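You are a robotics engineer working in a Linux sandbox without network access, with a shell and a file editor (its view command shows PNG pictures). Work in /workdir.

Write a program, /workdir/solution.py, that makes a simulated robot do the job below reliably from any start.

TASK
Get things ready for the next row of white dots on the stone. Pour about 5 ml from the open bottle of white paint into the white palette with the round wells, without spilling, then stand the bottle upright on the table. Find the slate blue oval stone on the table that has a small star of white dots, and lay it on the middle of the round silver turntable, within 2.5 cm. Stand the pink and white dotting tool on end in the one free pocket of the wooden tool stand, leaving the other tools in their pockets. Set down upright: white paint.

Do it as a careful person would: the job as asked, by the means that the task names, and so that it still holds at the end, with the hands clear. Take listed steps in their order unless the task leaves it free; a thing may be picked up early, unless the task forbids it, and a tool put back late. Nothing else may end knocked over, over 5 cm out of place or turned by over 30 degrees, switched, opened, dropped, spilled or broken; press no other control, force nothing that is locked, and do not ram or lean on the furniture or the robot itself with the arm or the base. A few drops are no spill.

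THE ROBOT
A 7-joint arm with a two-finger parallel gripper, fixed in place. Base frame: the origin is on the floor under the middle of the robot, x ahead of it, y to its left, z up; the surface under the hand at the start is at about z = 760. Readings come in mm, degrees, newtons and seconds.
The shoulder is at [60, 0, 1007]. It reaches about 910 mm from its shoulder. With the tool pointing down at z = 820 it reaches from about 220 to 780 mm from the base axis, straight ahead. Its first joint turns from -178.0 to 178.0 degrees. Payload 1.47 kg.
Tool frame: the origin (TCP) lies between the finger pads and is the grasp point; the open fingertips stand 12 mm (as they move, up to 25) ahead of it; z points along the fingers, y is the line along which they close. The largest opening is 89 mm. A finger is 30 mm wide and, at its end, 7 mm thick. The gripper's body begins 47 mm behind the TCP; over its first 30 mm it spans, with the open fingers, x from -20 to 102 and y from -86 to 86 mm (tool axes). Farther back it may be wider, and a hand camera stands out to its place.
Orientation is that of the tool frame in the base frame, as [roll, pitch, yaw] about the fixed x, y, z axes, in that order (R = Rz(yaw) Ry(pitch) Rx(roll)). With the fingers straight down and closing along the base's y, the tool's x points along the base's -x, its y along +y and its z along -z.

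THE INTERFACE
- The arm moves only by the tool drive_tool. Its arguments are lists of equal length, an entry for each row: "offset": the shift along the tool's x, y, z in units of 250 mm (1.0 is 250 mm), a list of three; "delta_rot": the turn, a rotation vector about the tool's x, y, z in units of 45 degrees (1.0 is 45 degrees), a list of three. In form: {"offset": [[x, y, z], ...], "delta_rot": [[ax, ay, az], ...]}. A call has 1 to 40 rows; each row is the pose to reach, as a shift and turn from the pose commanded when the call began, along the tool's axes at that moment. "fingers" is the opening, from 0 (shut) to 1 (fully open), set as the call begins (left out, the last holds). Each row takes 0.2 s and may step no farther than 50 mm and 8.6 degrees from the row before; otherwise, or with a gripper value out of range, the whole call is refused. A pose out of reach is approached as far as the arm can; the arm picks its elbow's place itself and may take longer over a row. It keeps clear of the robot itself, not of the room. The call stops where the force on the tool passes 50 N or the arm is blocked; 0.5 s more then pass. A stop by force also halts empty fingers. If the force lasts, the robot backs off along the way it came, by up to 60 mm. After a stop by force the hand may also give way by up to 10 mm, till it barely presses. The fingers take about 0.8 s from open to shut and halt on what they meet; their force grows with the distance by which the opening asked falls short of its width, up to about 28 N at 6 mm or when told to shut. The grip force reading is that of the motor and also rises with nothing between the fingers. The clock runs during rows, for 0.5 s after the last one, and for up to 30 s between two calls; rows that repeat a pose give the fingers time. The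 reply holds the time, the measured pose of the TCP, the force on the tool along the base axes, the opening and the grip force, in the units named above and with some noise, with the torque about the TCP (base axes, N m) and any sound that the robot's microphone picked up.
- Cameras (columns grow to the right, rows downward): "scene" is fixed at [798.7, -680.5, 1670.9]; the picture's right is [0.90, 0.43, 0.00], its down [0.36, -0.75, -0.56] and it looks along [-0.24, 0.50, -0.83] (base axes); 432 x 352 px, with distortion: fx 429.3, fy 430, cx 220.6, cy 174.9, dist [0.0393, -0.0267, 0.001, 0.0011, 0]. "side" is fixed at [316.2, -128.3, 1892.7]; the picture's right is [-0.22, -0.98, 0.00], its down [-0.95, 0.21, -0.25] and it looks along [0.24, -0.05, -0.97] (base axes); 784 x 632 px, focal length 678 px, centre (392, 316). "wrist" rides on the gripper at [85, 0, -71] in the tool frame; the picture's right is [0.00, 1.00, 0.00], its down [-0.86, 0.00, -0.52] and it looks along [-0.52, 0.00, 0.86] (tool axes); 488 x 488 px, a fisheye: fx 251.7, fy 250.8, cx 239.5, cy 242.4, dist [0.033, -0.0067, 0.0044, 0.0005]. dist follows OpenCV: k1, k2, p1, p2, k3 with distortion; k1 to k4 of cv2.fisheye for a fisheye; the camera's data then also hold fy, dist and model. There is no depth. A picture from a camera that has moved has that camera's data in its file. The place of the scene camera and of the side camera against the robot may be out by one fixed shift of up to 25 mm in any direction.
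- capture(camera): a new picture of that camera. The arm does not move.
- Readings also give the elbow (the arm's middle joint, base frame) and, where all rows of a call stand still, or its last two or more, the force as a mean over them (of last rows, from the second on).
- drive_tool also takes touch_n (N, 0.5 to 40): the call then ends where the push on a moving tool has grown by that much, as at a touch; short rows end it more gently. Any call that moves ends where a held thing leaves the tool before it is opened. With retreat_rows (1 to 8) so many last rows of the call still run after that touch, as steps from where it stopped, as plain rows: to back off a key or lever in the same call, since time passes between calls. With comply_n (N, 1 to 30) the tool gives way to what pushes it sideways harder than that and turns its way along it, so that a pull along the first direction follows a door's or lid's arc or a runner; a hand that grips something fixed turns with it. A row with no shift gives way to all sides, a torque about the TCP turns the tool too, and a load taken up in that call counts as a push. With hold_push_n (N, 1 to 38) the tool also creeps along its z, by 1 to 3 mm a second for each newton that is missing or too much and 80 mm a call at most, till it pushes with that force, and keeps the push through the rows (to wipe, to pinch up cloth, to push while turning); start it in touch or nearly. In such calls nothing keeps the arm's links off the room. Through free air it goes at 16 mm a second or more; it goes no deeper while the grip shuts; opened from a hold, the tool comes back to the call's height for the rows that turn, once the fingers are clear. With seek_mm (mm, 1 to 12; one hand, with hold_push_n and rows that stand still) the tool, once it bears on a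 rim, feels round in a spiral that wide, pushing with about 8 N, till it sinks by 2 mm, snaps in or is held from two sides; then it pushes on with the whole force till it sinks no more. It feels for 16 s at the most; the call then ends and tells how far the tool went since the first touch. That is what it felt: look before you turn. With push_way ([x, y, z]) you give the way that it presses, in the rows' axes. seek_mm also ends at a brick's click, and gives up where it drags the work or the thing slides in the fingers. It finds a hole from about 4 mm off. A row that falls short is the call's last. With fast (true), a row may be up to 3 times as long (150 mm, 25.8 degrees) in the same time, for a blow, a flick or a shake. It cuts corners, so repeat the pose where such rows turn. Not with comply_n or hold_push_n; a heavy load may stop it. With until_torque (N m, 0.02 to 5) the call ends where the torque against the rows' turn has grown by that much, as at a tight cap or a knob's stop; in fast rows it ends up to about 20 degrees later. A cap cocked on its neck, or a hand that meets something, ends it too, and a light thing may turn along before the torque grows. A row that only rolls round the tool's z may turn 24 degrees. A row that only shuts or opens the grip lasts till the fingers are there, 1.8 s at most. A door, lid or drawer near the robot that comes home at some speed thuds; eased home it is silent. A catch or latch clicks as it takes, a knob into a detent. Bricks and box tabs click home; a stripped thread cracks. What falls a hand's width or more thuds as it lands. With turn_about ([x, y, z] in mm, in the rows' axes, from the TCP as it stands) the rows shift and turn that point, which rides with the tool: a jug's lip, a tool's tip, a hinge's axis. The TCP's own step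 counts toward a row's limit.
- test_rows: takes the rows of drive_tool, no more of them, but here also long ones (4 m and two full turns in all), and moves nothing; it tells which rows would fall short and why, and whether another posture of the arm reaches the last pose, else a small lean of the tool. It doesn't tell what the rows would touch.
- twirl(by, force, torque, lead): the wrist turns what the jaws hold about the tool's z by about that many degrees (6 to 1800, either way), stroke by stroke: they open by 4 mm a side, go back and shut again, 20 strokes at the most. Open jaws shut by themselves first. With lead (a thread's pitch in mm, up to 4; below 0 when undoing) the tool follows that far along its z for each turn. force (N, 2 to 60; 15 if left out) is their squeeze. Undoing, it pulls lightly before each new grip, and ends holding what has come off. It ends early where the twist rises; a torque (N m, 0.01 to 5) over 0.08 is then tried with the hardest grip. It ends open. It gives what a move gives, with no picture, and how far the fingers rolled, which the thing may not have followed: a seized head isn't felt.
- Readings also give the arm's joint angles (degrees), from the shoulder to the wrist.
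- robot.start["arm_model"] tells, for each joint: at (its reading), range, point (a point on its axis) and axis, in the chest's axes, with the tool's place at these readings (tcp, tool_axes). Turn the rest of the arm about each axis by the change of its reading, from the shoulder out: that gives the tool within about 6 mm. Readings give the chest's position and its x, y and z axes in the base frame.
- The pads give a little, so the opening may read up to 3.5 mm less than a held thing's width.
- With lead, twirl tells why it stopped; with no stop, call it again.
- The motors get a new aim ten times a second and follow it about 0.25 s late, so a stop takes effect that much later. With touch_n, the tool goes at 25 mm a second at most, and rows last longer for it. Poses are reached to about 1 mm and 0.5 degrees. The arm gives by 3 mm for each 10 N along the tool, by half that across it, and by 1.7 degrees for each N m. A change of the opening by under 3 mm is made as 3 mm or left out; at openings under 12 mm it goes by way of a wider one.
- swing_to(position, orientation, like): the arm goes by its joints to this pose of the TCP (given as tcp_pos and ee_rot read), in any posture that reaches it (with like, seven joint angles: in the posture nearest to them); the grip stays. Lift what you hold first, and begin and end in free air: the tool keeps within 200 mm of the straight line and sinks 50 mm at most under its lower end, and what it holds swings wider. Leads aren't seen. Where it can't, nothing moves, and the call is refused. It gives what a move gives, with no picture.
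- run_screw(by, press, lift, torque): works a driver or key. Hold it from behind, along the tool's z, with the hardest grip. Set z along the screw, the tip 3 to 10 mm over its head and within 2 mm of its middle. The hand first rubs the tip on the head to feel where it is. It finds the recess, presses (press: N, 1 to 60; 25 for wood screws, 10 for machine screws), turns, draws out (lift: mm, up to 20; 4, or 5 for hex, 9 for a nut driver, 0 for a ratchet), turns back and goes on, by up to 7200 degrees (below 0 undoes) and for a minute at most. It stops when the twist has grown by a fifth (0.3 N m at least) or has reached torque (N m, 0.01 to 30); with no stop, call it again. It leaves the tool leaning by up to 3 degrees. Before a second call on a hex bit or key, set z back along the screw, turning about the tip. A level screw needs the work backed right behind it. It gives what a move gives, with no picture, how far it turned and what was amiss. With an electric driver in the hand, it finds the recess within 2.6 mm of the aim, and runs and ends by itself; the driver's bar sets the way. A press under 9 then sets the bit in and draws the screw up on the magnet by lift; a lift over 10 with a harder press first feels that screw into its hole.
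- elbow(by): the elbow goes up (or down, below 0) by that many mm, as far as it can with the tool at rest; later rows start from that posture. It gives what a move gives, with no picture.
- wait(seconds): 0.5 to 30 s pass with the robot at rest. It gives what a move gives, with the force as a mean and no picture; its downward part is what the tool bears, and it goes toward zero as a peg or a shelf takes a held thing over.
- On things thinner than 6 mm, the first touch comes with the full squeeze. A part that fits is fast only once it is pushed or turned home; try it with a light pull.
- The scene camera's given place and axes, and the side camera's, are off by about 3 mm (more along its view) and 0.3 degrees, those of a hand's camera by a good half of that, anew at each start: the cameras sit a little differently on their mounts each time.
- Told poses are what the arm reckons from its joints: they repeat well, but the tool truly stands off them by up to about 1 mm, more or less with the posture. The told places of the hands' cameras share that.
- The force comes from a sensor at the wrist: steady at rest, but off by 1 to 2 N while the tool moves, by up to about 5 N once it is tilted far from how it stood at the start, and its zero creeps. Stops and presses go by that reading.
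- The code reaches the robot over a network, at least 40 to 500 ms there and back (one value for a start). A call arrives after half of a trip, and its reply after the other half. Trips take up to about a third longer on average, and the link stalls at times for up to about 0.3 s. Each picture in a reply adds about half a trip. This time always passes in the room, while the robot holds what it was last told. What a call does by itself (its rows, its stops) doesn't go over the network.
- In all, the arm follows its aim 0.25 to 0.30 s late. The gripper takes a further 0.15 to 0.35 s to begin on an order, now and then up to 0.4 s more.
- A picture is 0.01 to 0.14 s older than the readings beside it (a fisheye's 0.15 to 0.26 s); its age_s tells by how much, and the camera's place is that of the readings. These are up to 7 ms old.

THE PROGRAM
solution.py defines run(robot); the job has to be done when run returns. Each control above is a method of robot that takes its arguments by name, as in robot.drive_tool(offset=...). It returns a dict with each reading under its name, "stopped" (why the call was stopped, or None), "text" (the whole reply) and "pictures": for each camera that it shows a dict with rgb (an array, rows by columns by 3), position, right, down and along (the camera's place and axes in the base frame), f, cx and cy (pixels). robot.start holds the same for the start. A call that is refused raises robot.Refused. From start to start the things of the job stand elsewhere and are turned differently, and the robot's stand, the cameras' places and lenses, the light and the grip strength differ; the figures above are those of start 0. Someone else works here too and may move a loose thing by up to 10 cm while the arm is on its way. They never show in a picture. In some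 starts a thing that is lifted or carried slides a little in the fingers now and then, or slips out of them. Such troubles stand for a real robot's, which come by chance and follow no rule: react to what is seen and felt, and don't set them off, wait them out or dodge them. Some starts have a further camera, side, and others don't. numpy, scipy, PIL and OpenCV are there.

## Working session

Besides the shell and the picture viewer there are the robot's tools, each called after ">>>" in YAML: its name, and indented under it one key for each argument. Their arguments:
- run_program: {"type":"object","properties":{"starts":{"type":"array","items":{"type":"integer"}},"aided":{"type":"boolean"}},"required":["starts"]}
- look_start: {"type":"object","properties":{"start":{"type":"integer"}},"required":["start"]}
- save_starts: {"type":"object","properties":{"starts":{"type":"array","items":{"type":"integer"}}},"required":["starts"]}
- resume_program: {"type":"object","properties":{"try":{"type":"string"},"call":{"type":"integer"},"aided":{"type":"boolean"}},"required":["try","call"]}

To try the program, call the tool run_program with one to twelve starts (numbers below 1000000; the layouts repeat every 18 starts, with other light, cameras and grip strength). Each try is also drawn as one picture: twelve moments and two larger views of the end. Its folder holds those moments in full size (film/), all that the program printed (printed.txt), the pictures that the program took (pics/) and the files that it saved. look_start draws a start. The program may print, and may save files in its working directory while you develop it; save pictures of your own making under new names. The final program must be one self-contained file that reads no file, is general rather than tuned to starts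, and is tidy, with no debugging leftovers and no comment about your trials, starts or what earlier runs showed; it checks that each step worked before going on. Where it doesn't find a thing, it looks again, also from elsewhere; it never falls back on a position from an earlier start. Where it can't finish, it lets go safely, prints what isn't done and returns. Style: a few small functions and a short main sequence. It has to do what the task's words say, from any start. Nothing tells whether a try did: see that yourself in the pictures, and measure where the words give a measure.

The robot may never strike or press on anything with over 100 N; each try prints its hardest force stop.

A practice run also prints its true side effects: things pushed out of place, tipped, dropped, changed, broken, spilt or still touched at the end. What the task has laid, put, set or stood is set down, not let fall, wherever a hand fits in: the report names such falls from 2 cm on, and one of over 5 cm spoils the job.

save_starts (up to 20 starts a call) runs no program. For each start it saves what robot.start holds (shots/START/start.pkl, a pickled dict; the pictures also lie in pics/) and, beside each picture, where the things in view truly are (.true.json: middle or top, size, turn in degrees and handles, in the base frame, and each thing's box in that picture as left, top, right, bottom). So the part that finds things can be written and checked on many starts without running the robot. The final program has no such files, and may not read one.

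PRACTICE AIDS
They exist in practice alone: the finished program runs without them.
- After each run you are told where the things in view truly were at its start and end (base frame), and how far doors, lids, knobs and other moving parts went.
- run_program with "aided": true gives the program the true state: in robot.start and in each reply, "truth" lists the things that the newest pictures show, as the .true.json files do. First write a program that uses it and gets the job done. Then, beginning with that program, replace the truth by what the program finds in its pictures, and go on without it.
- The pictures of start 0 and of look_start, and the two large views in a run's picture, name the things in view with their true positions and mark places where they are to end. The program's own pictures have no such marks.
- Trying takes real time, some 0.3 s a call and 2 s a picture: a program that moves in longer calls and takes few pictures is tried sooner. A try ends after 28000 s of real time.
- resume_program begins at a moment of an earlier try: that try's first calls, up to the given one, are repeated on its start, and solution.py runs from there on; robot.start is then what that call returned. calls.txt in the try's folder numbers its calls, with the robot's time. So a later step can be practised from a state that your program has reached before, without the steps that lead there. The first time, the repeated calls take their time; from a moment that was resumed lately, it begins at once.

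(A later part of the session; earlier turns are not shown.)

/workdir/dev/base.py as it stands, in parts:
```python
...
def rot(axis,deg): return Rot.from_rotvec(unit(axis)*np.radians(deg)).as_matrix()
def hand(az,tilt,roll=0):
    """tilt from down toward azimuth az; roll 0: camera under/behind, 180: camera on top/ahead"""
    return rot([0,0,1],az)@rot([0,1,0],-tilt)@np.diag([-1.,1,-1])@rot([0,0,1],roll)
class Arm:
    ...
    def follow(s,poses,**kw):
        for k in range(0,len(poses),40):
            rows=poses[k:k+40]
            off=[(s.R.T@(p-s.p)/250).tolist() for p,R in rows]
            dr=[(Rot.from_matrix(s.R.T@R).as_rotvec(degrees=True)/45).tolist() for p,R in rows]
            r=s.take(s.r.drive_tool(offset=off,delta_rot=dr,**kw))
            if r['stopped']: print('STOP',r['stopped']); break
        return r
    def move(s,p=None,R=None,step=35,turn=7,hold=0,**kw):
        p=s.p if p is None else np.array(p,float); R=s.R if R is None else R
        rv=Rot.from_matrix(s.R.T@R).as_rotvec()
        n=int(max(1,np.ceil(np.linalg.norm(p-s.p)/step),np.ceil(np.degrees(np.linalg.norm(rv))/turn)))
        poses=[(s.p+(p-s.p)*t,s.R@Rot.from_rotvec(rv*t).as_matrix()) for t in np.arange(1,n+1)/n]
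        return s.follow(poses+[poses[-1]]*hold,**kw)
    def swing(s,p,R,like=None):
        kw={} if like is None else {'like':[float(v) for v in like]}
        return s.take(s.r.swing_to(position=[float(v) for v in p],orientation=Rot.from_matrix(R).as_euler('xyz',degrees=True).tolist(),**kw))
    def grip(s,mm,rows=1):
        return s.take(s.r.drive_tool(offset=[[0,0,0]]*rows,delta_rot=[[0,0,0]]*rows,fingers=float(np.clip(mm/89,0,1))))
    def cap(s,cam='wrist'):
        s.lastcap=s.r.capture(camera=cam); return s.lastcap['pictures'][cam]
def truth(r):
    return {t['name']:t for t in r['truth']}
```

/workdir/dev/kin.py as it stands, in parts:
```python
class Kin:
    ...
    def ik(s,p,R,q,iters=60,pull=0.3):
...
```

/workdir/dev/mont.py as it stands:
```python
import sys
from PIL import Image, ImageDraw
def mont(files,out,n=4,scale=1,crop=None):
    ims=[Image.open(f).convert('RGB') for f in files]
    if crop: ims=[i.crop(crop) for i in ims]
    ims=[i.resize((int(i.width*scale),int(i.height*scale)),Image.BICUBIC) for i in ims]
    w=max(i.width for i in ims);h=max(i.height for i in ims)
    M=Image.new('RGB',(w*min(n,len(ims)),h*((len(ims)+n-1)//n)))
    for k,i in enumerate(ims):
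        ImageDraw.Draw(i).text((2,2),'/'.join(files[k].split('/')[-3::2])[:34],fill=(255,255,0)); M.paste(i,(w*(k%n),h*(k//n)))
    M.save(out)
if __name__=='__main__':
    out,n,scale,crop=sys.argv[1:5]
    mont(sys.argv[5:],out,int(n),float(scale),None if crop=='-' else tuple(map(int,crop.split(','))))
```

View /workdir/v/a.png

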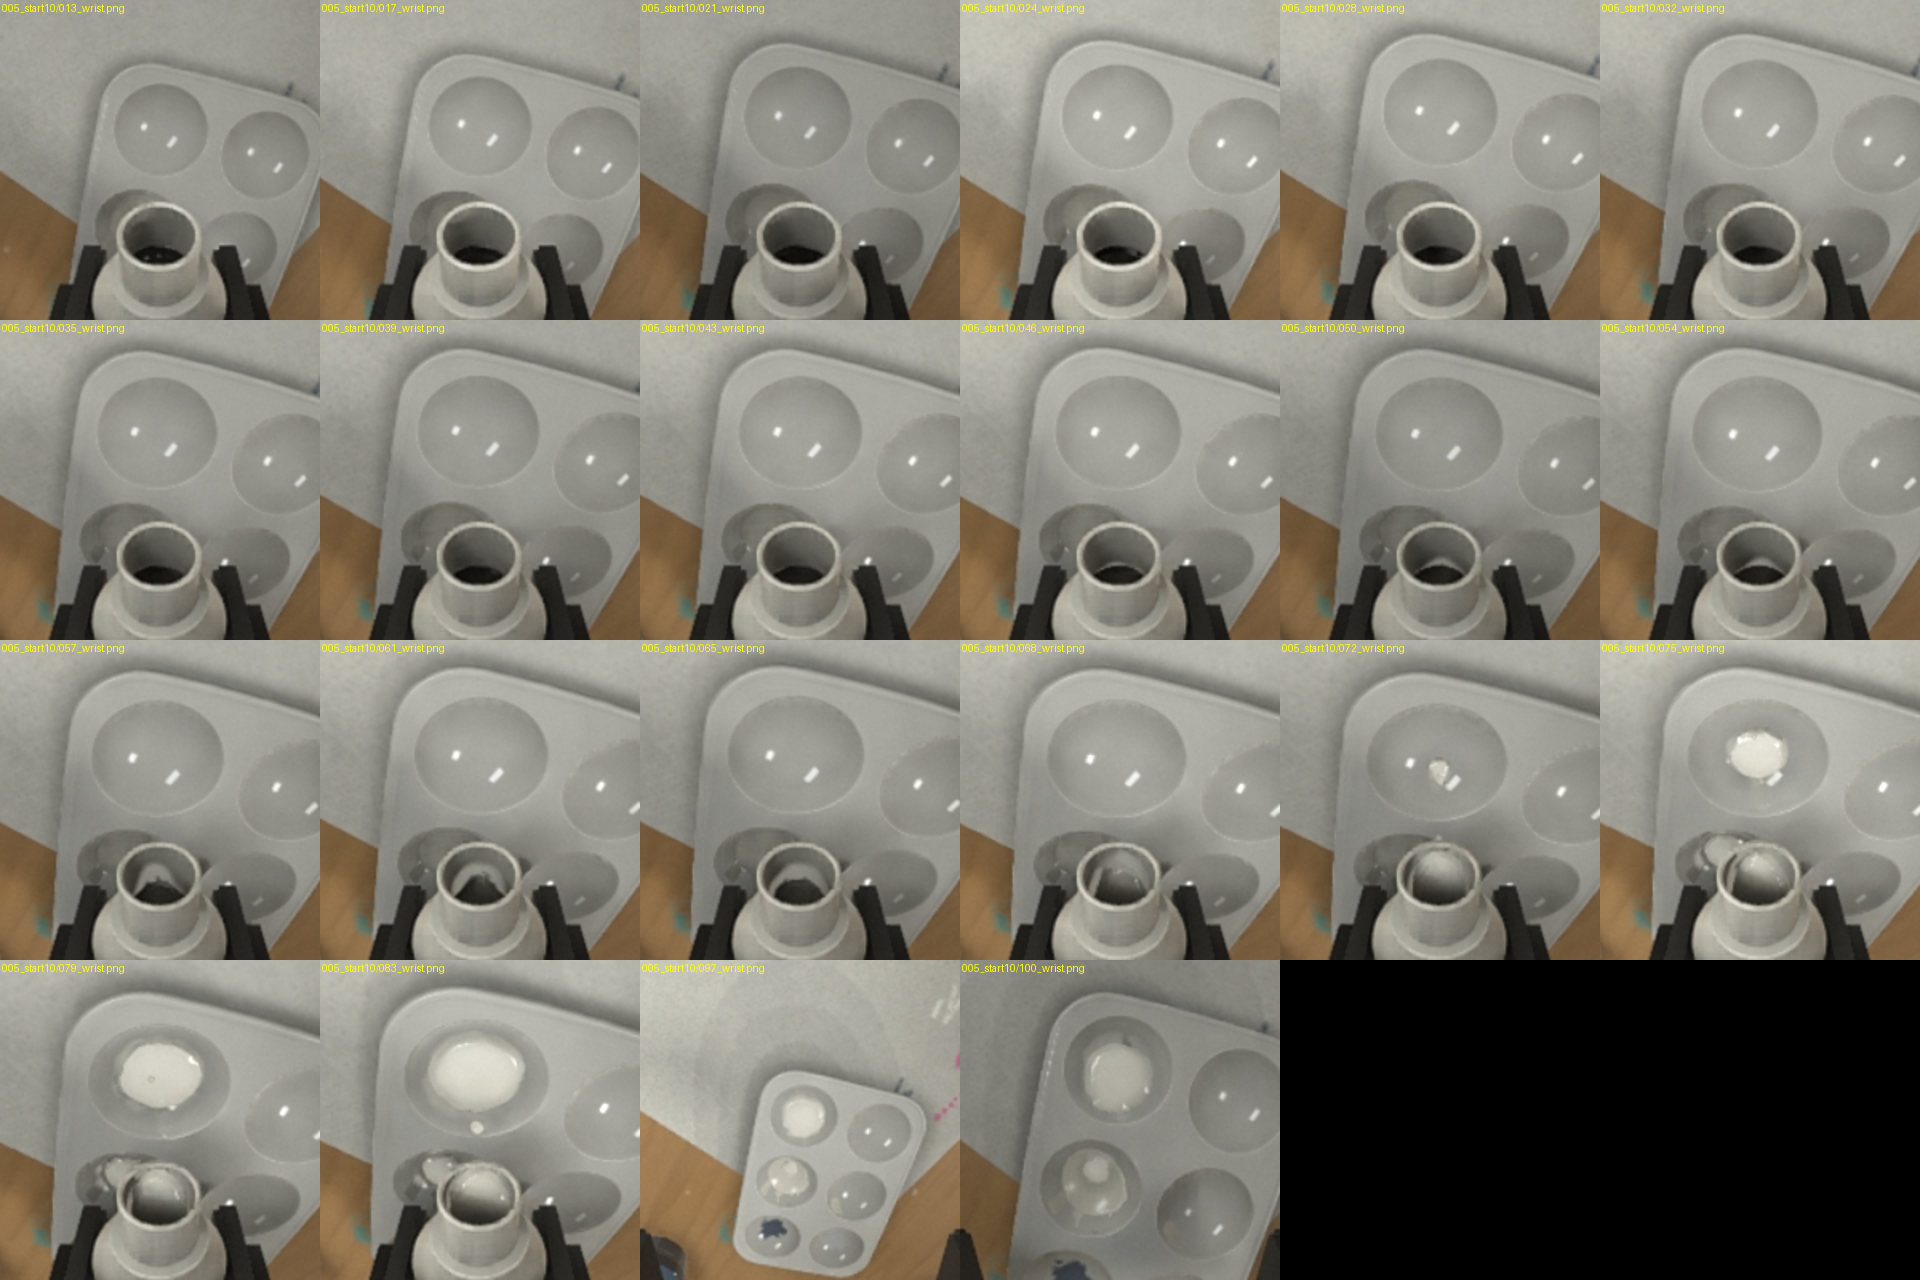

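```bash
cd /workdir; d=runs/005_start10/pics; python3 dev/mont.py v/a.png 3 1.3 - $d/072_wrist.png $d/075_wrist.png $d/079_wrist.png $d/083_wrist.png $d/097_wrist.png $d/100_wrist.png; ls -l --time-style=full-iso $d/*.png | awk '{print $7,$9}' | head -40; cat runs/005_start10/calls.txt | tail -32
```

```text
00:00:00.000000000 runs/005_start10/pics/000_scene.png
00:00:00.000000000 runs/005_start10/pics/000_side.png
00:00:00.000000000 runs/005_start10/pics/000_wrist.png
00:00:00.000000000 runs/005_start10/pics/008_wrist.png
00:00:00.000000000 runs/005_start10/pics/013_wrist.png
00:00:00.000000000 runs/005_start10/pics/017_wrist.png
00:00:00.000000000 runs/005_start10/pics/021_wrist.png
00:00:00.000000000 runs/005_start10/pics/024_wrist.png
00:00:00.000000000 runs/005_start10/pics/028_wrist.png
00:00:00.000000000 runs/005_start10/pics/032_wrist.png
00:00:00.000000000 runs/005_start10/pics/035_wrist.png
00:00:00.000000000 runs/005_start10/pics/039_wrist.png
00:00:00.000000000 runs/005_start10/pics/043_wrist.png
00:00:00.000000000 runs/005_start10/pics/046_wrist.png
00:00:00.000000000 runs/005_start10/pics/050_wrist.png
00:00:00.000000000 runs/005_start10/pics/054_wrist.png
00:00:00.000000000 runs/005_start10/pics/057_wrist.png
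00:00:00.000000000 runs/005_start10/pics/061_wrist.png
00:00:00.000000000 runs/005_start10/pics/065_wrist.png
00:00:00.000000000 runs/005_start10/pics/068_wrist.png
00:00:00.000000000 runs/005_start10/pics/072_wrist.png
00:00:00.000000000 runs/005_start10/pics/075_wrist.png
00:00:00.000000000 runs/005_start10/pics/079_wrist.png
00:00:00.000000000 runs/005_start10/pics/083_wrist.png
00:00:00.000000000 runs/005_start10/pics/084_side.png
00:00:00.000000000 runs/005_start10/pics/085_scene.png
00:00:00.000000000 runs/005_start10/pics/097_wrist.png
00:00:00.000000000 runs/005_start10/pics/100_wrist.png
50 81.5 s drive_tool
51 84.6 s wait
52 84.7 s capture
53 85.5 s drive_tool
54 88.6 s wait
55 88.7 s capture
56 89.5 s drive_tool
57 92.6 s wait
58 92.7 s capture
59 93.6 s drive_tool
60 96.6 s wait
61 96.7 s capture
62 97.8 s drive_tool
63 100.8 s wait
64 100.9 s capture
65 101.8 s drive_tool
66 104.9 s wait
67 105.0 s capture
68 105.1 s capture
69 105.4 s capture
70 109.8 s drive_tool
71 110.6 s drive_tool
72 114.5 s drive_tool
73 117.1 s wait
74 119.1 s drive_tool
75 121.9 s drive_tool
76 123.0 s drive_tool
77 124.5 s drive_tool
78 127.4 s drive_tool
79 127.5 s capture
80 128.7 s drive_tool
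81 128.8 s capture
```

View /workdir/v/a.png

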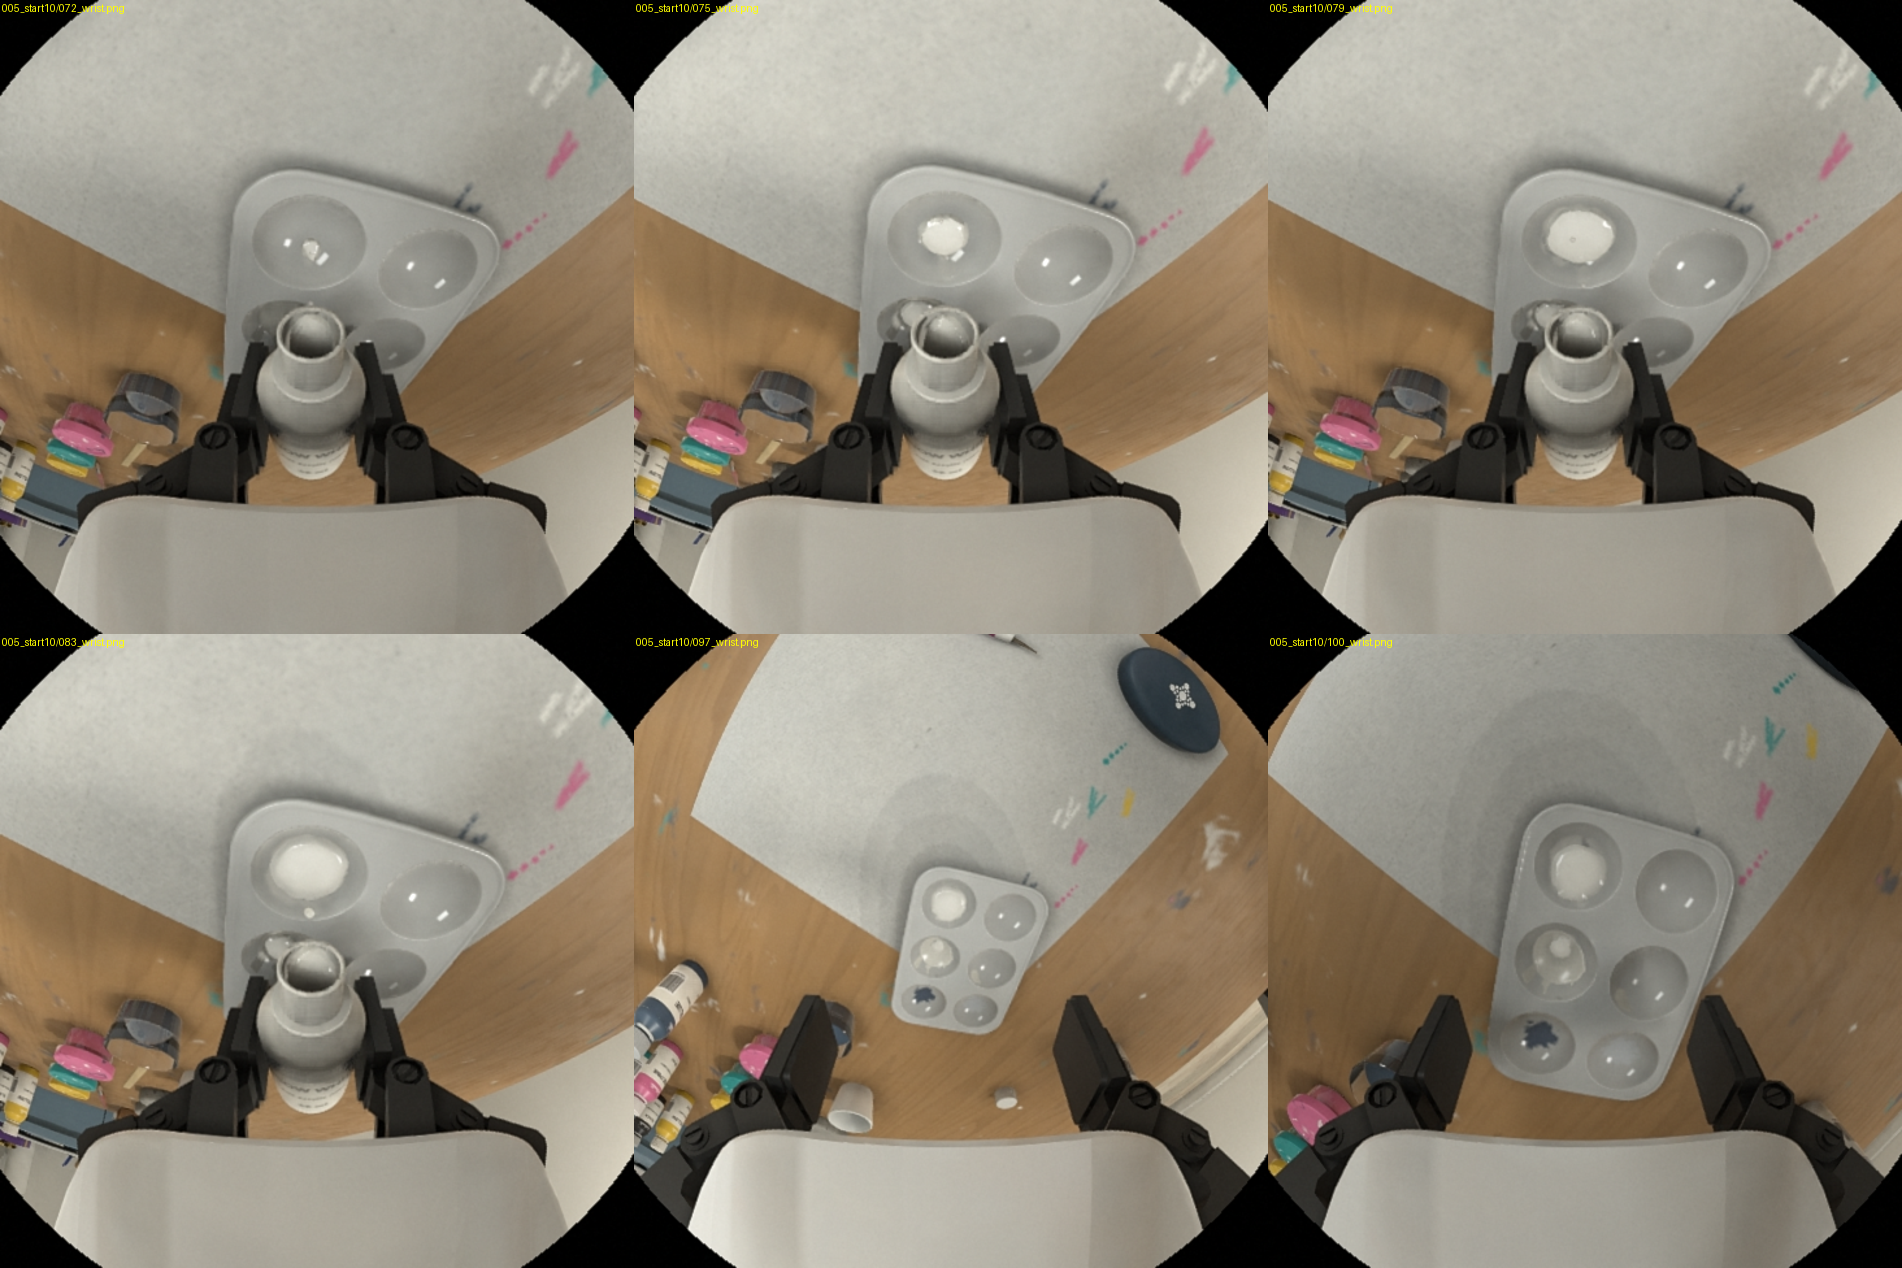

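```bash
cd /workdir; python3 -c "
from PIL import Image; import numpy as np,glob
for f in sorted(glob.glob('runs/005_start10/pics/*wrist.png'))[1:-2]:
    a=np.array(Image.open(f)).astype(float).mean(2)
    print(f[-13:-10],a[236:290:2,237:242].mean(1).astype(int))
" | cut -c1-200 | paste - - | sed 's/\s\+/ /g'
```

```text
008 [136 89 57 56 51 47 44 41 37 35 31 30 28 44 30 13 16 16 18 33 124 96 76 80 80 76 74]
013 [178 187 94 90 88 83 79 80 78 75 71 67 62 59 38 16 24 39 18 45 169 181 135 137 137 138 135]
017 [181 194 108 106 98 90 88 88 85 81 77 74 68 63 39 13 18 19 18 41 181 199 143 145 145 145 141]
021 [164 178 97 94 90 84 82 82 78 75 71 68 63 55 22 13 13 14 13 35 167 183 133 135 133 131 126]
024 [199 206 113 111 107 101 98 97 93 90 85 82 77 74 30 12 17 20 19 41 182 205 152 154 152 150 144]
028 [179 200 105 102 101 97 94 93 90 85 82 78 72 70 32 16 18 20 19 38 170 191 145 144 144 141 137]
032 [179 191 102 102 99 96 94 93 89 86 81 76 70 67 31 13 17 19 20 43 173 181 142 143 140 140 135]
035 [167 174 97 96 95 91 88 87 84 81 75 70 63 62 29 14 17 19 19 35 154 172 131 132 132 130 126]
039 [162 175 96 95 94 91 89 88 85 81 77 69 63 61 27 14 17 19 19 40 161 169 130 131 130 130 128]
043 [166 176 99 98 98 95 92 91 87 83 77 70 63 62 31 25 22 25 25 43 167 177 132 134 135 134 131]
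046 [166 175 100 100 99 96 94 93 89 84 77 70 73 108 28 23 28 30 29 46 168 174 134 137 137 137 135]
050 [146 161 91 91 91 88 85 84 79 75 70 90 121 105 26 27 28 30 30 43 149 160 124 123 124 125 122]
054 [155 171 99 99 99 96 93 90 87 81 73 93 123 125 34 30 32 32 29 40 158 172 132 134 135 134 132]
057 [139 169 97 97 96 94 95 117 135 135 133 113 84 63 38 38 37 34 34 40 150 167 131 134 134 134 132]
061 [148 175 102 102 100 98 106 126 140 139 118 73 66 55 51 47 42 38 35 41 155 174 136 139 140 139 136]
065 [131 168 97 96 96 92 99 121 134 135 134 126 55 53 45 43 42 39 38 42 146 170 132 135 135 135 133]
068 [140 176 110 127 139 143 139 135 132 143 120 108 100 91 72 59 48 40 37 36 149 174 139 141 141 143 141]
072 [135 166 129 156 173 184 183 179 173 161 145 129 106 92 75 60 46 39 35 33 141 165 133 136 136 134 134]
075 [151 175 139 151 176 196 196 194 188 178 158 136 113 98 80 65 52 45 42 41 156 182 149 152 151 152 149]
079 [140 168 145 181 180 187 190 183 173 161 149 130 105 90 74 60 49 39 35 39 146 171 139 142 141 141 139]
083 [149 175 162 174 194 197 197 195 185 174 162 140 110 95 77 64 52 42 40 42 149 178 146 148 148 149 146]
```

>>> save_starts:
  starts: [28,46,64,82,100]

```text
shots/28: start.pkl, pics/000_scene.true.json, pics/000_wrist.true.json, pics/000_side.true.json
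shots/46: start.pkl, pics/000_scene.true.json, pics/000_wrist.true.json, pics/000_side.true.json
shots/64: start.pkl, pics/000_scene.true.json, pics/000_wrist.true.json, pics/000_side.true.json
shots/82: start.pkl, pics/000_scene.true.json, pics/000_wrist.true.json, pics/000_side.true.json
shots/100: start.pkl, pics/000_scene.true.json, pics/000_wrist.true.json, pics/000_side.true.json
```

```bash
cd /workdir; for s in 28 46 64 82 100; do python3 -c "
import json;print($s,json.load(open('shots/$s/pics/000_scene.json'))['f'])"; done; cat > dev/e3.py <<'EOF'
def run(robot):
    t0=time.time()
    a=Arm(robot); T=truth(robot.start); k=Kin(robot.start)
    spot=KEY[robot.start['pictures']['scene']['f']]
    b=np.array(T['white paint bottle']['centre']); P=T['paint palette']; pal=np.array(P['centre'])
    G=70
    az=np.degrees(np.arctan2(b[1],b[0]-60))-90
    R=hand(az,G,180); g=b+[0,0,5]-R[:,2]*5
    pre=g-R[:,2]*70+[0,0,60]
    q,e=k.ik(pre,R,[az+110,30,0,100,-60,80,140])
    a.swing(pre,R,q)
    a.move(g-R[:,2]*70,R)
    a.move(g,R,step=20)
    r=a.grip(0,3)
    a.move(g+[0,0,80],R,step=20); print('t',time.time()-t0,a.last['clock'])
    Rg=hand(0,G,180)
    well=pal+rot([0,0,1],P['yaw'])@[spot[0],spot[1],0]
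    psi=np.degrees(np.arctan2(well[1],well[0]-60))-90
    def pose(tau,h=0):
        B=rot([0,0,1],psi)@rot([0,1,0],tau); c,s=np.cos(np.radians(tau)),np.sin(np.radians(tau))
        h+=max(100*c+10*s,40*c+16*s)+7
        lip=np.array([well[0],well[1],772+h])-rot([0,0,1],psi)@[2,0,0]
        return lip-B@[7,0,45]-B@Rg[:,2]*5,B@Rg
    a.move(*pose(0,30),step=25)
    a.follow([pose(t,30-t*.4) for t in np.arange(4,69,4)])
    print('t',time.time()-t0,a.last['clock'])
    t=68
    while t<100:
        im=a.cap()['rgb'].astype(float).mean(2)
        prof=im[244:272:2,237:242].mean(1)/im[282:289,237:242].mean()
        print(t,prof.round(2),round(time.time()-t0))
        if prof[:4].mean()>.92: break
        t+=1 if prof.max()>.85 else 2.5
        a.move(*pose(t),step=10,turn=1,hold=2)
    for i in range(4):
        t+=1
        a.move(*pose(t),step=10,turn=1,hold=6); a.cap(); print(t,a.last['ee_rot'],a.last['clock'],round(time.time()-t0))
    robot.wait(seconds=2); a.cap()
    a.follow([pose(u,(t-u)*.4) for u in np.arange(t-4,50,-4)]); a.cap()
    robot.wait(seconds=3); a.cap()
    print('t',time.time()-t0,a.last['clock'])
EOF
python3 - <<'EOF'
import json
f=lambda s:json.load(open(f'/workdir/shots/{s}/pics/000_scene.json'))['f']
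KEY={f(28):(0,0),f(46):(-20.5,41),f(64):(20.5,0),f(82):(-130,-60)}
open('/workdir/solution.py','w').write(open('/workdir/dev/base.py').read()+open('/workdir/dev/kin.py').read()+f'KEY={KEY}\n'+open('/workdir/dev/e3.py').read())
EOF
```

```text
28 372.7
46 371.0
64 385.1
82 387.6
100 471.5
```

>>> run_program:
  starts: [28,46,64,82]
  aided: true

```text
start 28: the program ran to its end; ended at 35 s after 22 calls; force stops 0; side effects: paint white tipped; spilled 3 ml or g; something was spilt; picture: runs/007_start28/film.png
truly, at the start (base frame, mm): white paint bottle middle [362.0, 393.0, 810.0], turned -125.0 degrees; paint palette middle [553.0, 381.0, 767.0], turned 21.0 degrees; craft table top [620.0, 250.0, 760.0], turned -90.0 degrees; slate blue oval stone middle [553.0, 149.0, 770.0], turned -87.0 degrees; turntable top top [580.0, -20.0, 793.0], turned -90.0 degrees; pink and white dotting tool middle [703.0, 194.0, 766.0], turned 4.0 degrees; free tool stand pocket top [862.0, 142.0, 768.0], turned -90.0 degrees; turntable plate middle [580.0, -20.0, 788.0], turned to -0.0 degrees (shut 0.0, open 360.0); black round stone middle [550.0, -180.0, 770.0], turned -82.0 degrees; cotton swab middle [641.0, 65.0, 762.0], turned -100.0 degrees; cotton swab middle [663.0, 65.0, 762.0], turned -93.0 degrees; teal oval stone middle [545.0, -280.0, 769.0], turned -10.0 degrees; varnish brush middle [625.0, -250.0, 765.0], turned 91.0 degrees; cotton swab middle [685.0, 65.0, 762.0], turned -86.0 degrees; rinsing water cup middle [750.0, 15.0, 798.0], turned -90.0 degrees; purple mandala stone middle [550.0, -405.0, 769.0], turned -100.0 degrees
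truly, at the end (base frame, mm): white paint bottle middle [346.0, 457.0, 777.0], turned -166.0 degrees; paint palette middle [553.0, 381.0, 767.0], turned 21.0 degrees; craft table top [620.0, 250.0, 760.0], turned -90.0 degrees; slate blue oval stone middle [553.0, 149.0, 770.0], turned -87.0 degrees; turntable top top [580.0, -20.0, 793.0], turned -90.0 degrees; pink and white dotting tool middle [703.0, 194.0, 766.0], turned 4.0 degrees; free tool stand pocket top [862.0, 142.0, 768.0], turned -90.0 degrees; blue paint pot middle [610.0, 500.0, 774.0], turned -90.0 degrees; paint bottle cap middle [410.0, 500.0, 767.0], turned -90.0 degrees; small mixing cup middle [545.0, 595.0, 780.0], turned -90.0 degrees; paper towel middle [638.0, 262.0, 760.0], its own corners [[507.0, 410.0, 760.0], [490.0, 131.0, 760.0], [769.0, 113.0, 760.0], [787.0, 393.0, 760.0]], 100% lying open; pink pot lid middle [650.0, 585.0, 784.0], turned -90.0 degrees; pink paint pot middle [650.0, 585.0, 773.0], turned -90.0 degrees; paint bottle cap middle [750.0, 540.0, 856.0], turned -105.0 degrees; blue paint bottle middle [750.0, 540.0, 810.0], turned -105.0 degrees; wooden stirring stick middle [603.0, 670.0, 761.0], turned -94.0 degrees
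truly, parts that move: turntable plate turns from 0 (shut) to 360 (open) degrees: -0 at the start, -0 to -0 on the way, -0 at the end
t 34.8438138961792 9.9
t 48.09571862220764 16.4
68 [4.48 4.61 4.68 4.78 5.15 6.17 5.64 4.38 4.25 4.21 4.07 3.62 2.39 1.22] 50
69 [179.9, -1.2, -52.6] 18.9 57
70 [179.8, 0.1, -52.3] 21.4 64
71 [-179.9, 1.3, -52.3] 23.7 69
72 [180.0, 1.8, -52.3] 25.9 76
t 97.71205449104309 30.7

start 46: the program ran to its end; ended at 63 s after 50 calls; force stops 0; side effects: paint white tipped; spilled 3 ml or g; paint white is still touched; something was spilt; picture: runs/007_start46/film.png
truly, at the start (base frame, mm): white paint bottle middle [362.0, 393.0, 810.0], turned -125.0 degrees; paint palette middle [553.0, 381.0, 767.0], turned 21.0 degrees; craft table top [620.0, 250.0, 760.0], turned -90.0 degrees; slate blue oval stone middle [553.0, 149.0, 770.0], turned -87.0 degrees; turntable top top [580.0, -20.0, 793.0], turned -90.0 degrees; pink and white dotting tool middle [703.0, 194.0, 766.0], turned 4.0 degrees; free tool stand pocket top [862.0, 142.0, 768.0], turned -90.0 degrees; turntable plate middle [580.0, -20.0, 788.0], turned to -0.0 degrees (shut 0.0, open 360.0); black round stone middle [550.0, -180.0, 770.0], turned -82.0 degrees; teal oval stone middle [545.0, -280.0, 769.0], turned -10.0 degrees; varnish brush middle [625.0, -250.0, 765.0], turned 91.0 degrees; cotton swab middle [641.0, 65.0, 762.0], turned -100.0 degrees; cotton swab middle [663.0, 65.0, 762.0], turned -93.0 degrees
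truly, at the end (base frame, mm): white paint bottle middle [488.0, 446.0, 834.0], turned -137.0 degrees; paint palette middle [553.0, 381.0, 767.0], turned 21.0 degrees; craft table top [620.0, 250.0, 760.0], turned -90.0 degrees; slate blue oval stone middle [553.0, 149.0, 770.0], turned -87.0 degrees; turntable top top [580.0, -20.0, 793.0], turned -90.0 degrees; pink and white dotting tool middle [703.0, 194.0, 766.0], turned 4.0 degrees; free tool stand pocket top [862.0, 142.0, 768.0], turned -90.0 degrees; paint bottle cap middle [410.0, 500.0, 767.0], turned -90.0 degrees; blue paint pot middle [610.0, 500.0, 774.0], turned -90.0 degrees; small mixing cup middle [545.0, 595.0, 780.0], turned -90.0 degrees; pink pot lid middle [650.0, 585.0, 784.0], turned -90.0 degrees; pink paint pot middle [650.0, 585.0, 773.0], turned -90.0 degrees; paper towel middle [638.0, 262.0, 760.0], its own corners [[507.0, 410.0, 760.0], [490.0, 131.0, 760.0], [769.0, 113.0, 760.0], [787.0, 393.0, 760.0]], 100% lying open; wooden stirring stick middle [603.0, 670.0, 761.0], turned -94.0 degrees; paint bottle cap middle [750.0, 540.0, 856.0], turned -105.0 degrees; blue paint bottle middle [750.0, 540.0, 810.0], turned -105.0 degrees
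truly, parts that move: turntable plate turns from 0 (shut) to 360 (open) degrees: -0 at the start, -0 to -0 on the way, -0 at the end
t 19.299731016159058 11.2
t 38.131245136260986 17.8
68 [1.26 0.63 0.6  0.58 0.55 0.54 0.55 0.52 0.52 0.49 0.5  0.49 0.42 0.27] 41
69 [1.28 0.65 0.61 0.59 0.58 0.57 0.55 0.54 0.52 0.52 0.52 0.5  0.48 0.37] 48
70 [1.28 0.68 0.64 0.6  0.6  0.58 0.55 0.57 0.53 0.55 0.53 0.52 0.48 0.39] 56
71 [1.28 0.64 0.61 0.59 0.57 0.57 0.55 0.53 0.53 0.51 0.51 0.5  0.53 0.42] 64
72 [1.23 0.66 0.63 0.58 0.56 0.56 0.55 0.55 0.53 0.53 0.51 0.51 0.52 0.44] 72
73 [1.25 0.66 0.62 0.59 0.58 0.57 0.55 0.54 0.54 0.52 0.51 0.51 0.52 0.45] 80
74 [1.28 0.66 0.61 0.6  0.59 0.56 0.56 0.55 0.54 0.54 0.52 0.53 0.56 0.48] 89
75 [1.3  0.7  0.65 0.62 0.6  0.59 0.58 0.59 0.59 0.55 0.54 0.55 0.54 0.49] 97
76 [1.29 0.71 0.66 0.61 0.61 0.61 0.58 0.59 0.57 0.57 0.56 0.61 0.72 0.54] 105
77 [1.32 0.71 0.68 0.64 0.62 0.62 0.6  0.61 0.58 0.58 0.57 0.71 0.84 0.59] 113
78 [1.31 0.73 0.69 0.67 0.66 0.62 0.62 0.61 0.59 0.6  0.58 0.68 0.84 0.58] 121
79 [1.3  0.72 0.68 0.65 0.65 0.62 0.63 0.61 0.6  0.68 0.89 1.02 0.93 0.6 ] 129
80 [1.28 0.73 0.69 0.67 0.65 0.63 0.6  0.63 0.6  0.64 0.88 1.01 0.94 0.61] 137
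81 [1.25 0.74 0.68 0.66 0.68 0.8  0.96 1.02 0.99 0.93 0.82 0.77 0.78 0.77] 146
82 [1.26 0.8  0.85 0.92 0.97 0.99 1.03 0.94 0.88 0.91 0.93 0.9  0.83 0.77] 153
83 [179.9, 13.0, -48.3] 45.4 164
84 [179.9, 14.0, -47.9] 48.1 175
85 [179.8, 14.8, -48.4] 50.7 190
86 [-179.6, 16.1, -47.7] 53.4 204
t 251.70673942565918 59.1

start 64: the program ran to its end; ended at 56 s after 40 calls; force stops 0; side effects: paint white tipped; paint white is still touched; picture: runs/007_start64/film.png
truly, at the start (base frame, mm): white paint bottle middle [362.0, 393.0, 810.0], turned -125.0 degrees; paint palette middle [553.0, 381.0, 767.0], turned 21.0 degrees; craft table top [620.0, 250.0, 760.0], turned -90.0 degrees; slate blue oval stone middle [553.0, 149.0, 770.0], turned -87.0 degrees; turntable top top [580.0, -20.0, 793.0], turned -90.0 degrees; pink and white dotting tool middle [703.0, 194.0, 766.0], turned 4.0 degrees; free tool stand pocket top [862.0, 142.0, 768.0], turned -90.0 degrees; paint bottle cap middle [410.0, 500.0, 767.0], turned -90.0 degrees; small mixing cup middle [545.0, 595.0, 780.0], turned -90.0 degrees; blue paint pot middle [610.0, 500.0, 774.0], turned -90.0 degrees; paper towel middle [638.0, 262.0, 760.0], its own corners [[507.0, 410.0, 760.0], [490.0, 131.0, 760.0], [769.0, 113.0, 760.0], [787.0, 393.0, 760.0]], 100% lying open
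truly, at the end (base frame, mm): white paint bottle middle [545.0, 425.0, 839.0], turned -141.0 degrees; paint palette middle [553.0, 381.0, 767.0], turned 21.0 degrees; craft table top [620.0, 250.0, 760.0], turned -90.0 degrees; slate blue oval stone middle [553.0, 149.0, 770.0], turned -87.0 degrees; turntable top top [580.0, -20.0, 793.0], turned -90.0 degrees; pink and white dotting tool middle [703.0, 194.0, 766.0], turned 4.0 degrees; free tool stand pocket top [862.0, 142.0, 768.0], turned -90.0 degrees; blue paint pot middle [610.0, 500.0, 774.0], turned -90.0 degrees; paint bottle cap middle [410.0, 500.0, 767.0], turned -90.0 degrees; small mixing cup middle [545.0, 595.0, 780.0], turned -90.0 degrees; pink pot lid middle [650.0, 585.0, 784.0], turned -90.0 degrees; paper towel middle [638.0, 262.0, 760.0], its own corners [[507.0, 410.0, 760.0], [490.0, 131.0, 760.0], [769.0, 113.0, 760.0], [787.0, 393.0, 760.0]], 100% lying open; pink paint pot middle [650.0, 585.0, 773.0], turned -90.0 degrees; paint bottle cap middle [750.0, 540.0, 856.0], turned -105.0 degrees; blue paint bottle middle [750.0, 540.0, 810.0], turned -105.0 degrees; wooden stirring stick middle [603.0, 670.0, 761.0], turned -94.0 degrees
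truly, parts that move: left table drawer slides from 0 (shut) to 320 (open) mm: 0 at the start, 0 to 0 on the way, 0 at the end
t 21.898325443267822 12.6
t 39.236525535583496 19.3
68 [0.76 0.59 0.56 0.54 0.5  0.49 0.49 0.47 0.45 0.42 0.39 0.35 0.18 0.15] 42
70.5 [0.78 0.59 0.58 0.57 0.54 0.51 0.49 0.47 0.47 0.43 0.41 0.36 0.15 0.08] 50
73.0 [0.73 0.57 0.58 0.56 0.52 0.53 0.51 0.49 0.47 0.45 0.42 0.37 0.18 0.06] 58
75.5 [0.76 0.57 0.57 0.57 0.54 0.53 0.52 0.5  0.48 0.45 0.41 0.42 0.19 0.07] 67
78.0 [0.75 0.56 0.57 0.55 0.54 0.54 0.52 0.49 0.47 0.46 0.42 0.42 0.29 0.14] 76
80.5 [0.73 0.57 0.57 0.56 0.55 0.53 0.51 0.51 0.48 0.44 0.42 0.41 0.27 0.14] 84
83.0 [0.71 0.57 0.56 0.56 0.55 0.54 0.52 0.49 0.47 0.43 0.48 0.64 0.47 0.17] 93
85.5 [0.73 0.57 0.58 0.56 0.55 0.54 0.53 0.48 0.44 0.41 0.4  0.52 0.41 0.23] 101
88.0 [0.76 0.68 0.78 0.85 0.87 0.81 0.76 0.75 0.66 0.62 0.61 0.57 0.47 0.42] 108
89.0 [0.94 1.03 1.11 1.15 1.24 1.25 1.1  1.08 1.03 0.94 0.81 0.67 0.55 0.46] 117
90.0 [-179.7, 20.1, -52.7] 39.3 138
91.0 [179.7, 20.9, -53.0] 41.6 160
92.0 [-179.9, 22.2, -52.6] 44.1 187
93.0 [179.9, 22.9, -52.7] 46.5 211
t 283.64273142814636 52.2

start 82: the program ran to its end; ended at 56 s after 40 calls; force stops 0; side effects: paint white tipped; spilled 8 ml or g; paint white is still touched; something was spilt; picture: runs/007_start82/film.png
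truly, at the start (base frame, mm): white paint bottle middle [362.0, 393.0, 810.0], turned -125.0 degrees; paint palette middle [553.0, 381.0, 767.0], turned 21.0 degrees; craft table top [620.0, 250.0, 760.0], turned -90.0 degrees; slate blue oval stone middle [553.0, 149.0, 770.0], turned -87.0 degrees; turntable top top [580.0, -20.0, 793.0], turned -90.0 degrees; pink and white dotting tool middle [703.0, 194.0, 766.0], turned 4.0 degrees; free tool stand pocket top [862.0, 142.0, 768.0], turned -90.0 degrees; paint bottle cap middle [410.0, 500.0, 767.0], turned -90.0 degrees; paper towel middle [638.0, 262.0, 760.0], its own corners [[507.0, 411.0, 760.0], [489.0, 131.0, 760.0], [769.0, 113.0, 760.0], [787.0, 393.0, 760.0]], 100% lying open
truly, at the end (base frame, mm): white paint bottle middle [426.0, 316.0, 836.0], turned -143.0 degrees; paint palette middle [553.0, 381.0, 767.0], turned 21.0 degrees; craft table top [620.0, 250.0, 760.0], turned -90.0 degrees; slate blue oval stone middle [553.0, 149.0, 770.0], turned -87.0 degrees; turntable top top [580.0, -20.0, 793.0], turned -90.0 degrees; pink and white dotting tool middle [703.0, 194.0, 766.0], turned 4.0 degrees; free tool stand pocket top [862.0, 142.0, 768.0], turned -90.0 degrees; paint bottle cap middle [410.0, 500.0, 767.0], turned -90.0 degrees; paper towel middle [638.0, 262.0, 760.0], its own corners [[507.0, 411.0, 760.0], [489.0, 131.0, 760.0], [769.0, 113.0, 760.0], [787.0, 393.0, 760.0]], 100% lying open; blue paint pot middle [610.0, 500.0, 774.0], turned -90.0 degrees; small mixing cup middle [545.0, 595.0, 780.0], turned -90.0 degrees; cotton swab middle [641.0, 65.0, 762.0], turned -100.0 degrees; cotton swab middle [663.0, 65.0, 762.0], turned -93.0 degrees; pink pot lid middle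 [650.0, 585.0, 784.0], turned -90.0 degrees; pink paint pot middle [650.0, 585.0, 773.0], turned -90.0 degrees; cotton swab middle [685.0, 65.0, 762.0], turned -86.0 degrees
truly, parts that move: turntable plate turns from 0 (shut) to 360 (open) degrees: -0 at the start, -0 to -0 on the way, -0 at the end
t 20.890310764312744 12.8
t 39.08967614173889 18.8
68 [0.68 0.64 0.59 0.53 0.52 0.5  0.46 0.41 0.37 0.34 0.32 0.3  0.05 0.06] 42
70.5 [0.68 0.67 0.61 0.57 0.55 0.51 0.49 0.44 0.39 0.36 0.35 0.33 0.05 0.06] 50
73.0 [0.67 0.66 0.6  0.56 0.55 0.51 0.48 0.44 0.39 0.35 0.33 0.31 0.03 0.05] 58
75.5 [0.71 0.68 0.62 0.59 0.57 0.54 0.49 0.47 0.42 0.37 0.36 0.34 0.04 0.08] 67
78.0 [0.71 0.7  0.62 0.58 0.56 0.53 0.5  0.44 0.39 0.36 0.34 0.65 0.1  0.19] 76
80.5 [0.7  0.68 0.62 0.57 0.56 0.52 0.49 0.43 0.37 0.33 0.33 0.58 0.23 0.25] 84
83.0 [0.71 0.68 0.61 0.56 0.54 0.5  0.51 0.76 0.93 0.54 0.44 0.44 0.41 0.37] 94
84.0 [0.7  0.72 0.8  0.95 1.02 0.95 0.69 0.64 0.61 0.5  0.49 0.45 0.42 0.37] 101
85.0 [0.79 0.72 0.84 0.97 1.   0.98 0.93 0.91 0.87 0.77 0.69 0.58 0.48 0.39] 108
86.0 [1.12 1.07 1.05 1.1  1.14 1.08 1.05 1.01 0.94 0.84 0.73 0.61 0.49 0.41] 117
87.0 [179.8, 16.9, -54.8] 38.2 128
88.0 [-179.7, 18.1, -54.6] 40.8 143
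89.0 [179.8, 19.0, -54.7] 43.1 155
90.0 [-179.8, 20.0, -54.6] 45.7 170
t 213.5024070739746 51.4
```

```bash
cd /workdir; python3 dev/mont.py v/a.png 7 1.15 120,100,360,340 $(ls runs/007_start46/pics/*wrist.png | tail -n 7) $(ls runs/007_start64/pics/*wrist.png | tail -n 7) $(ls runs/007_start82/pics/*wrist.png | tail -n 7)
```

```text
(no output)
```

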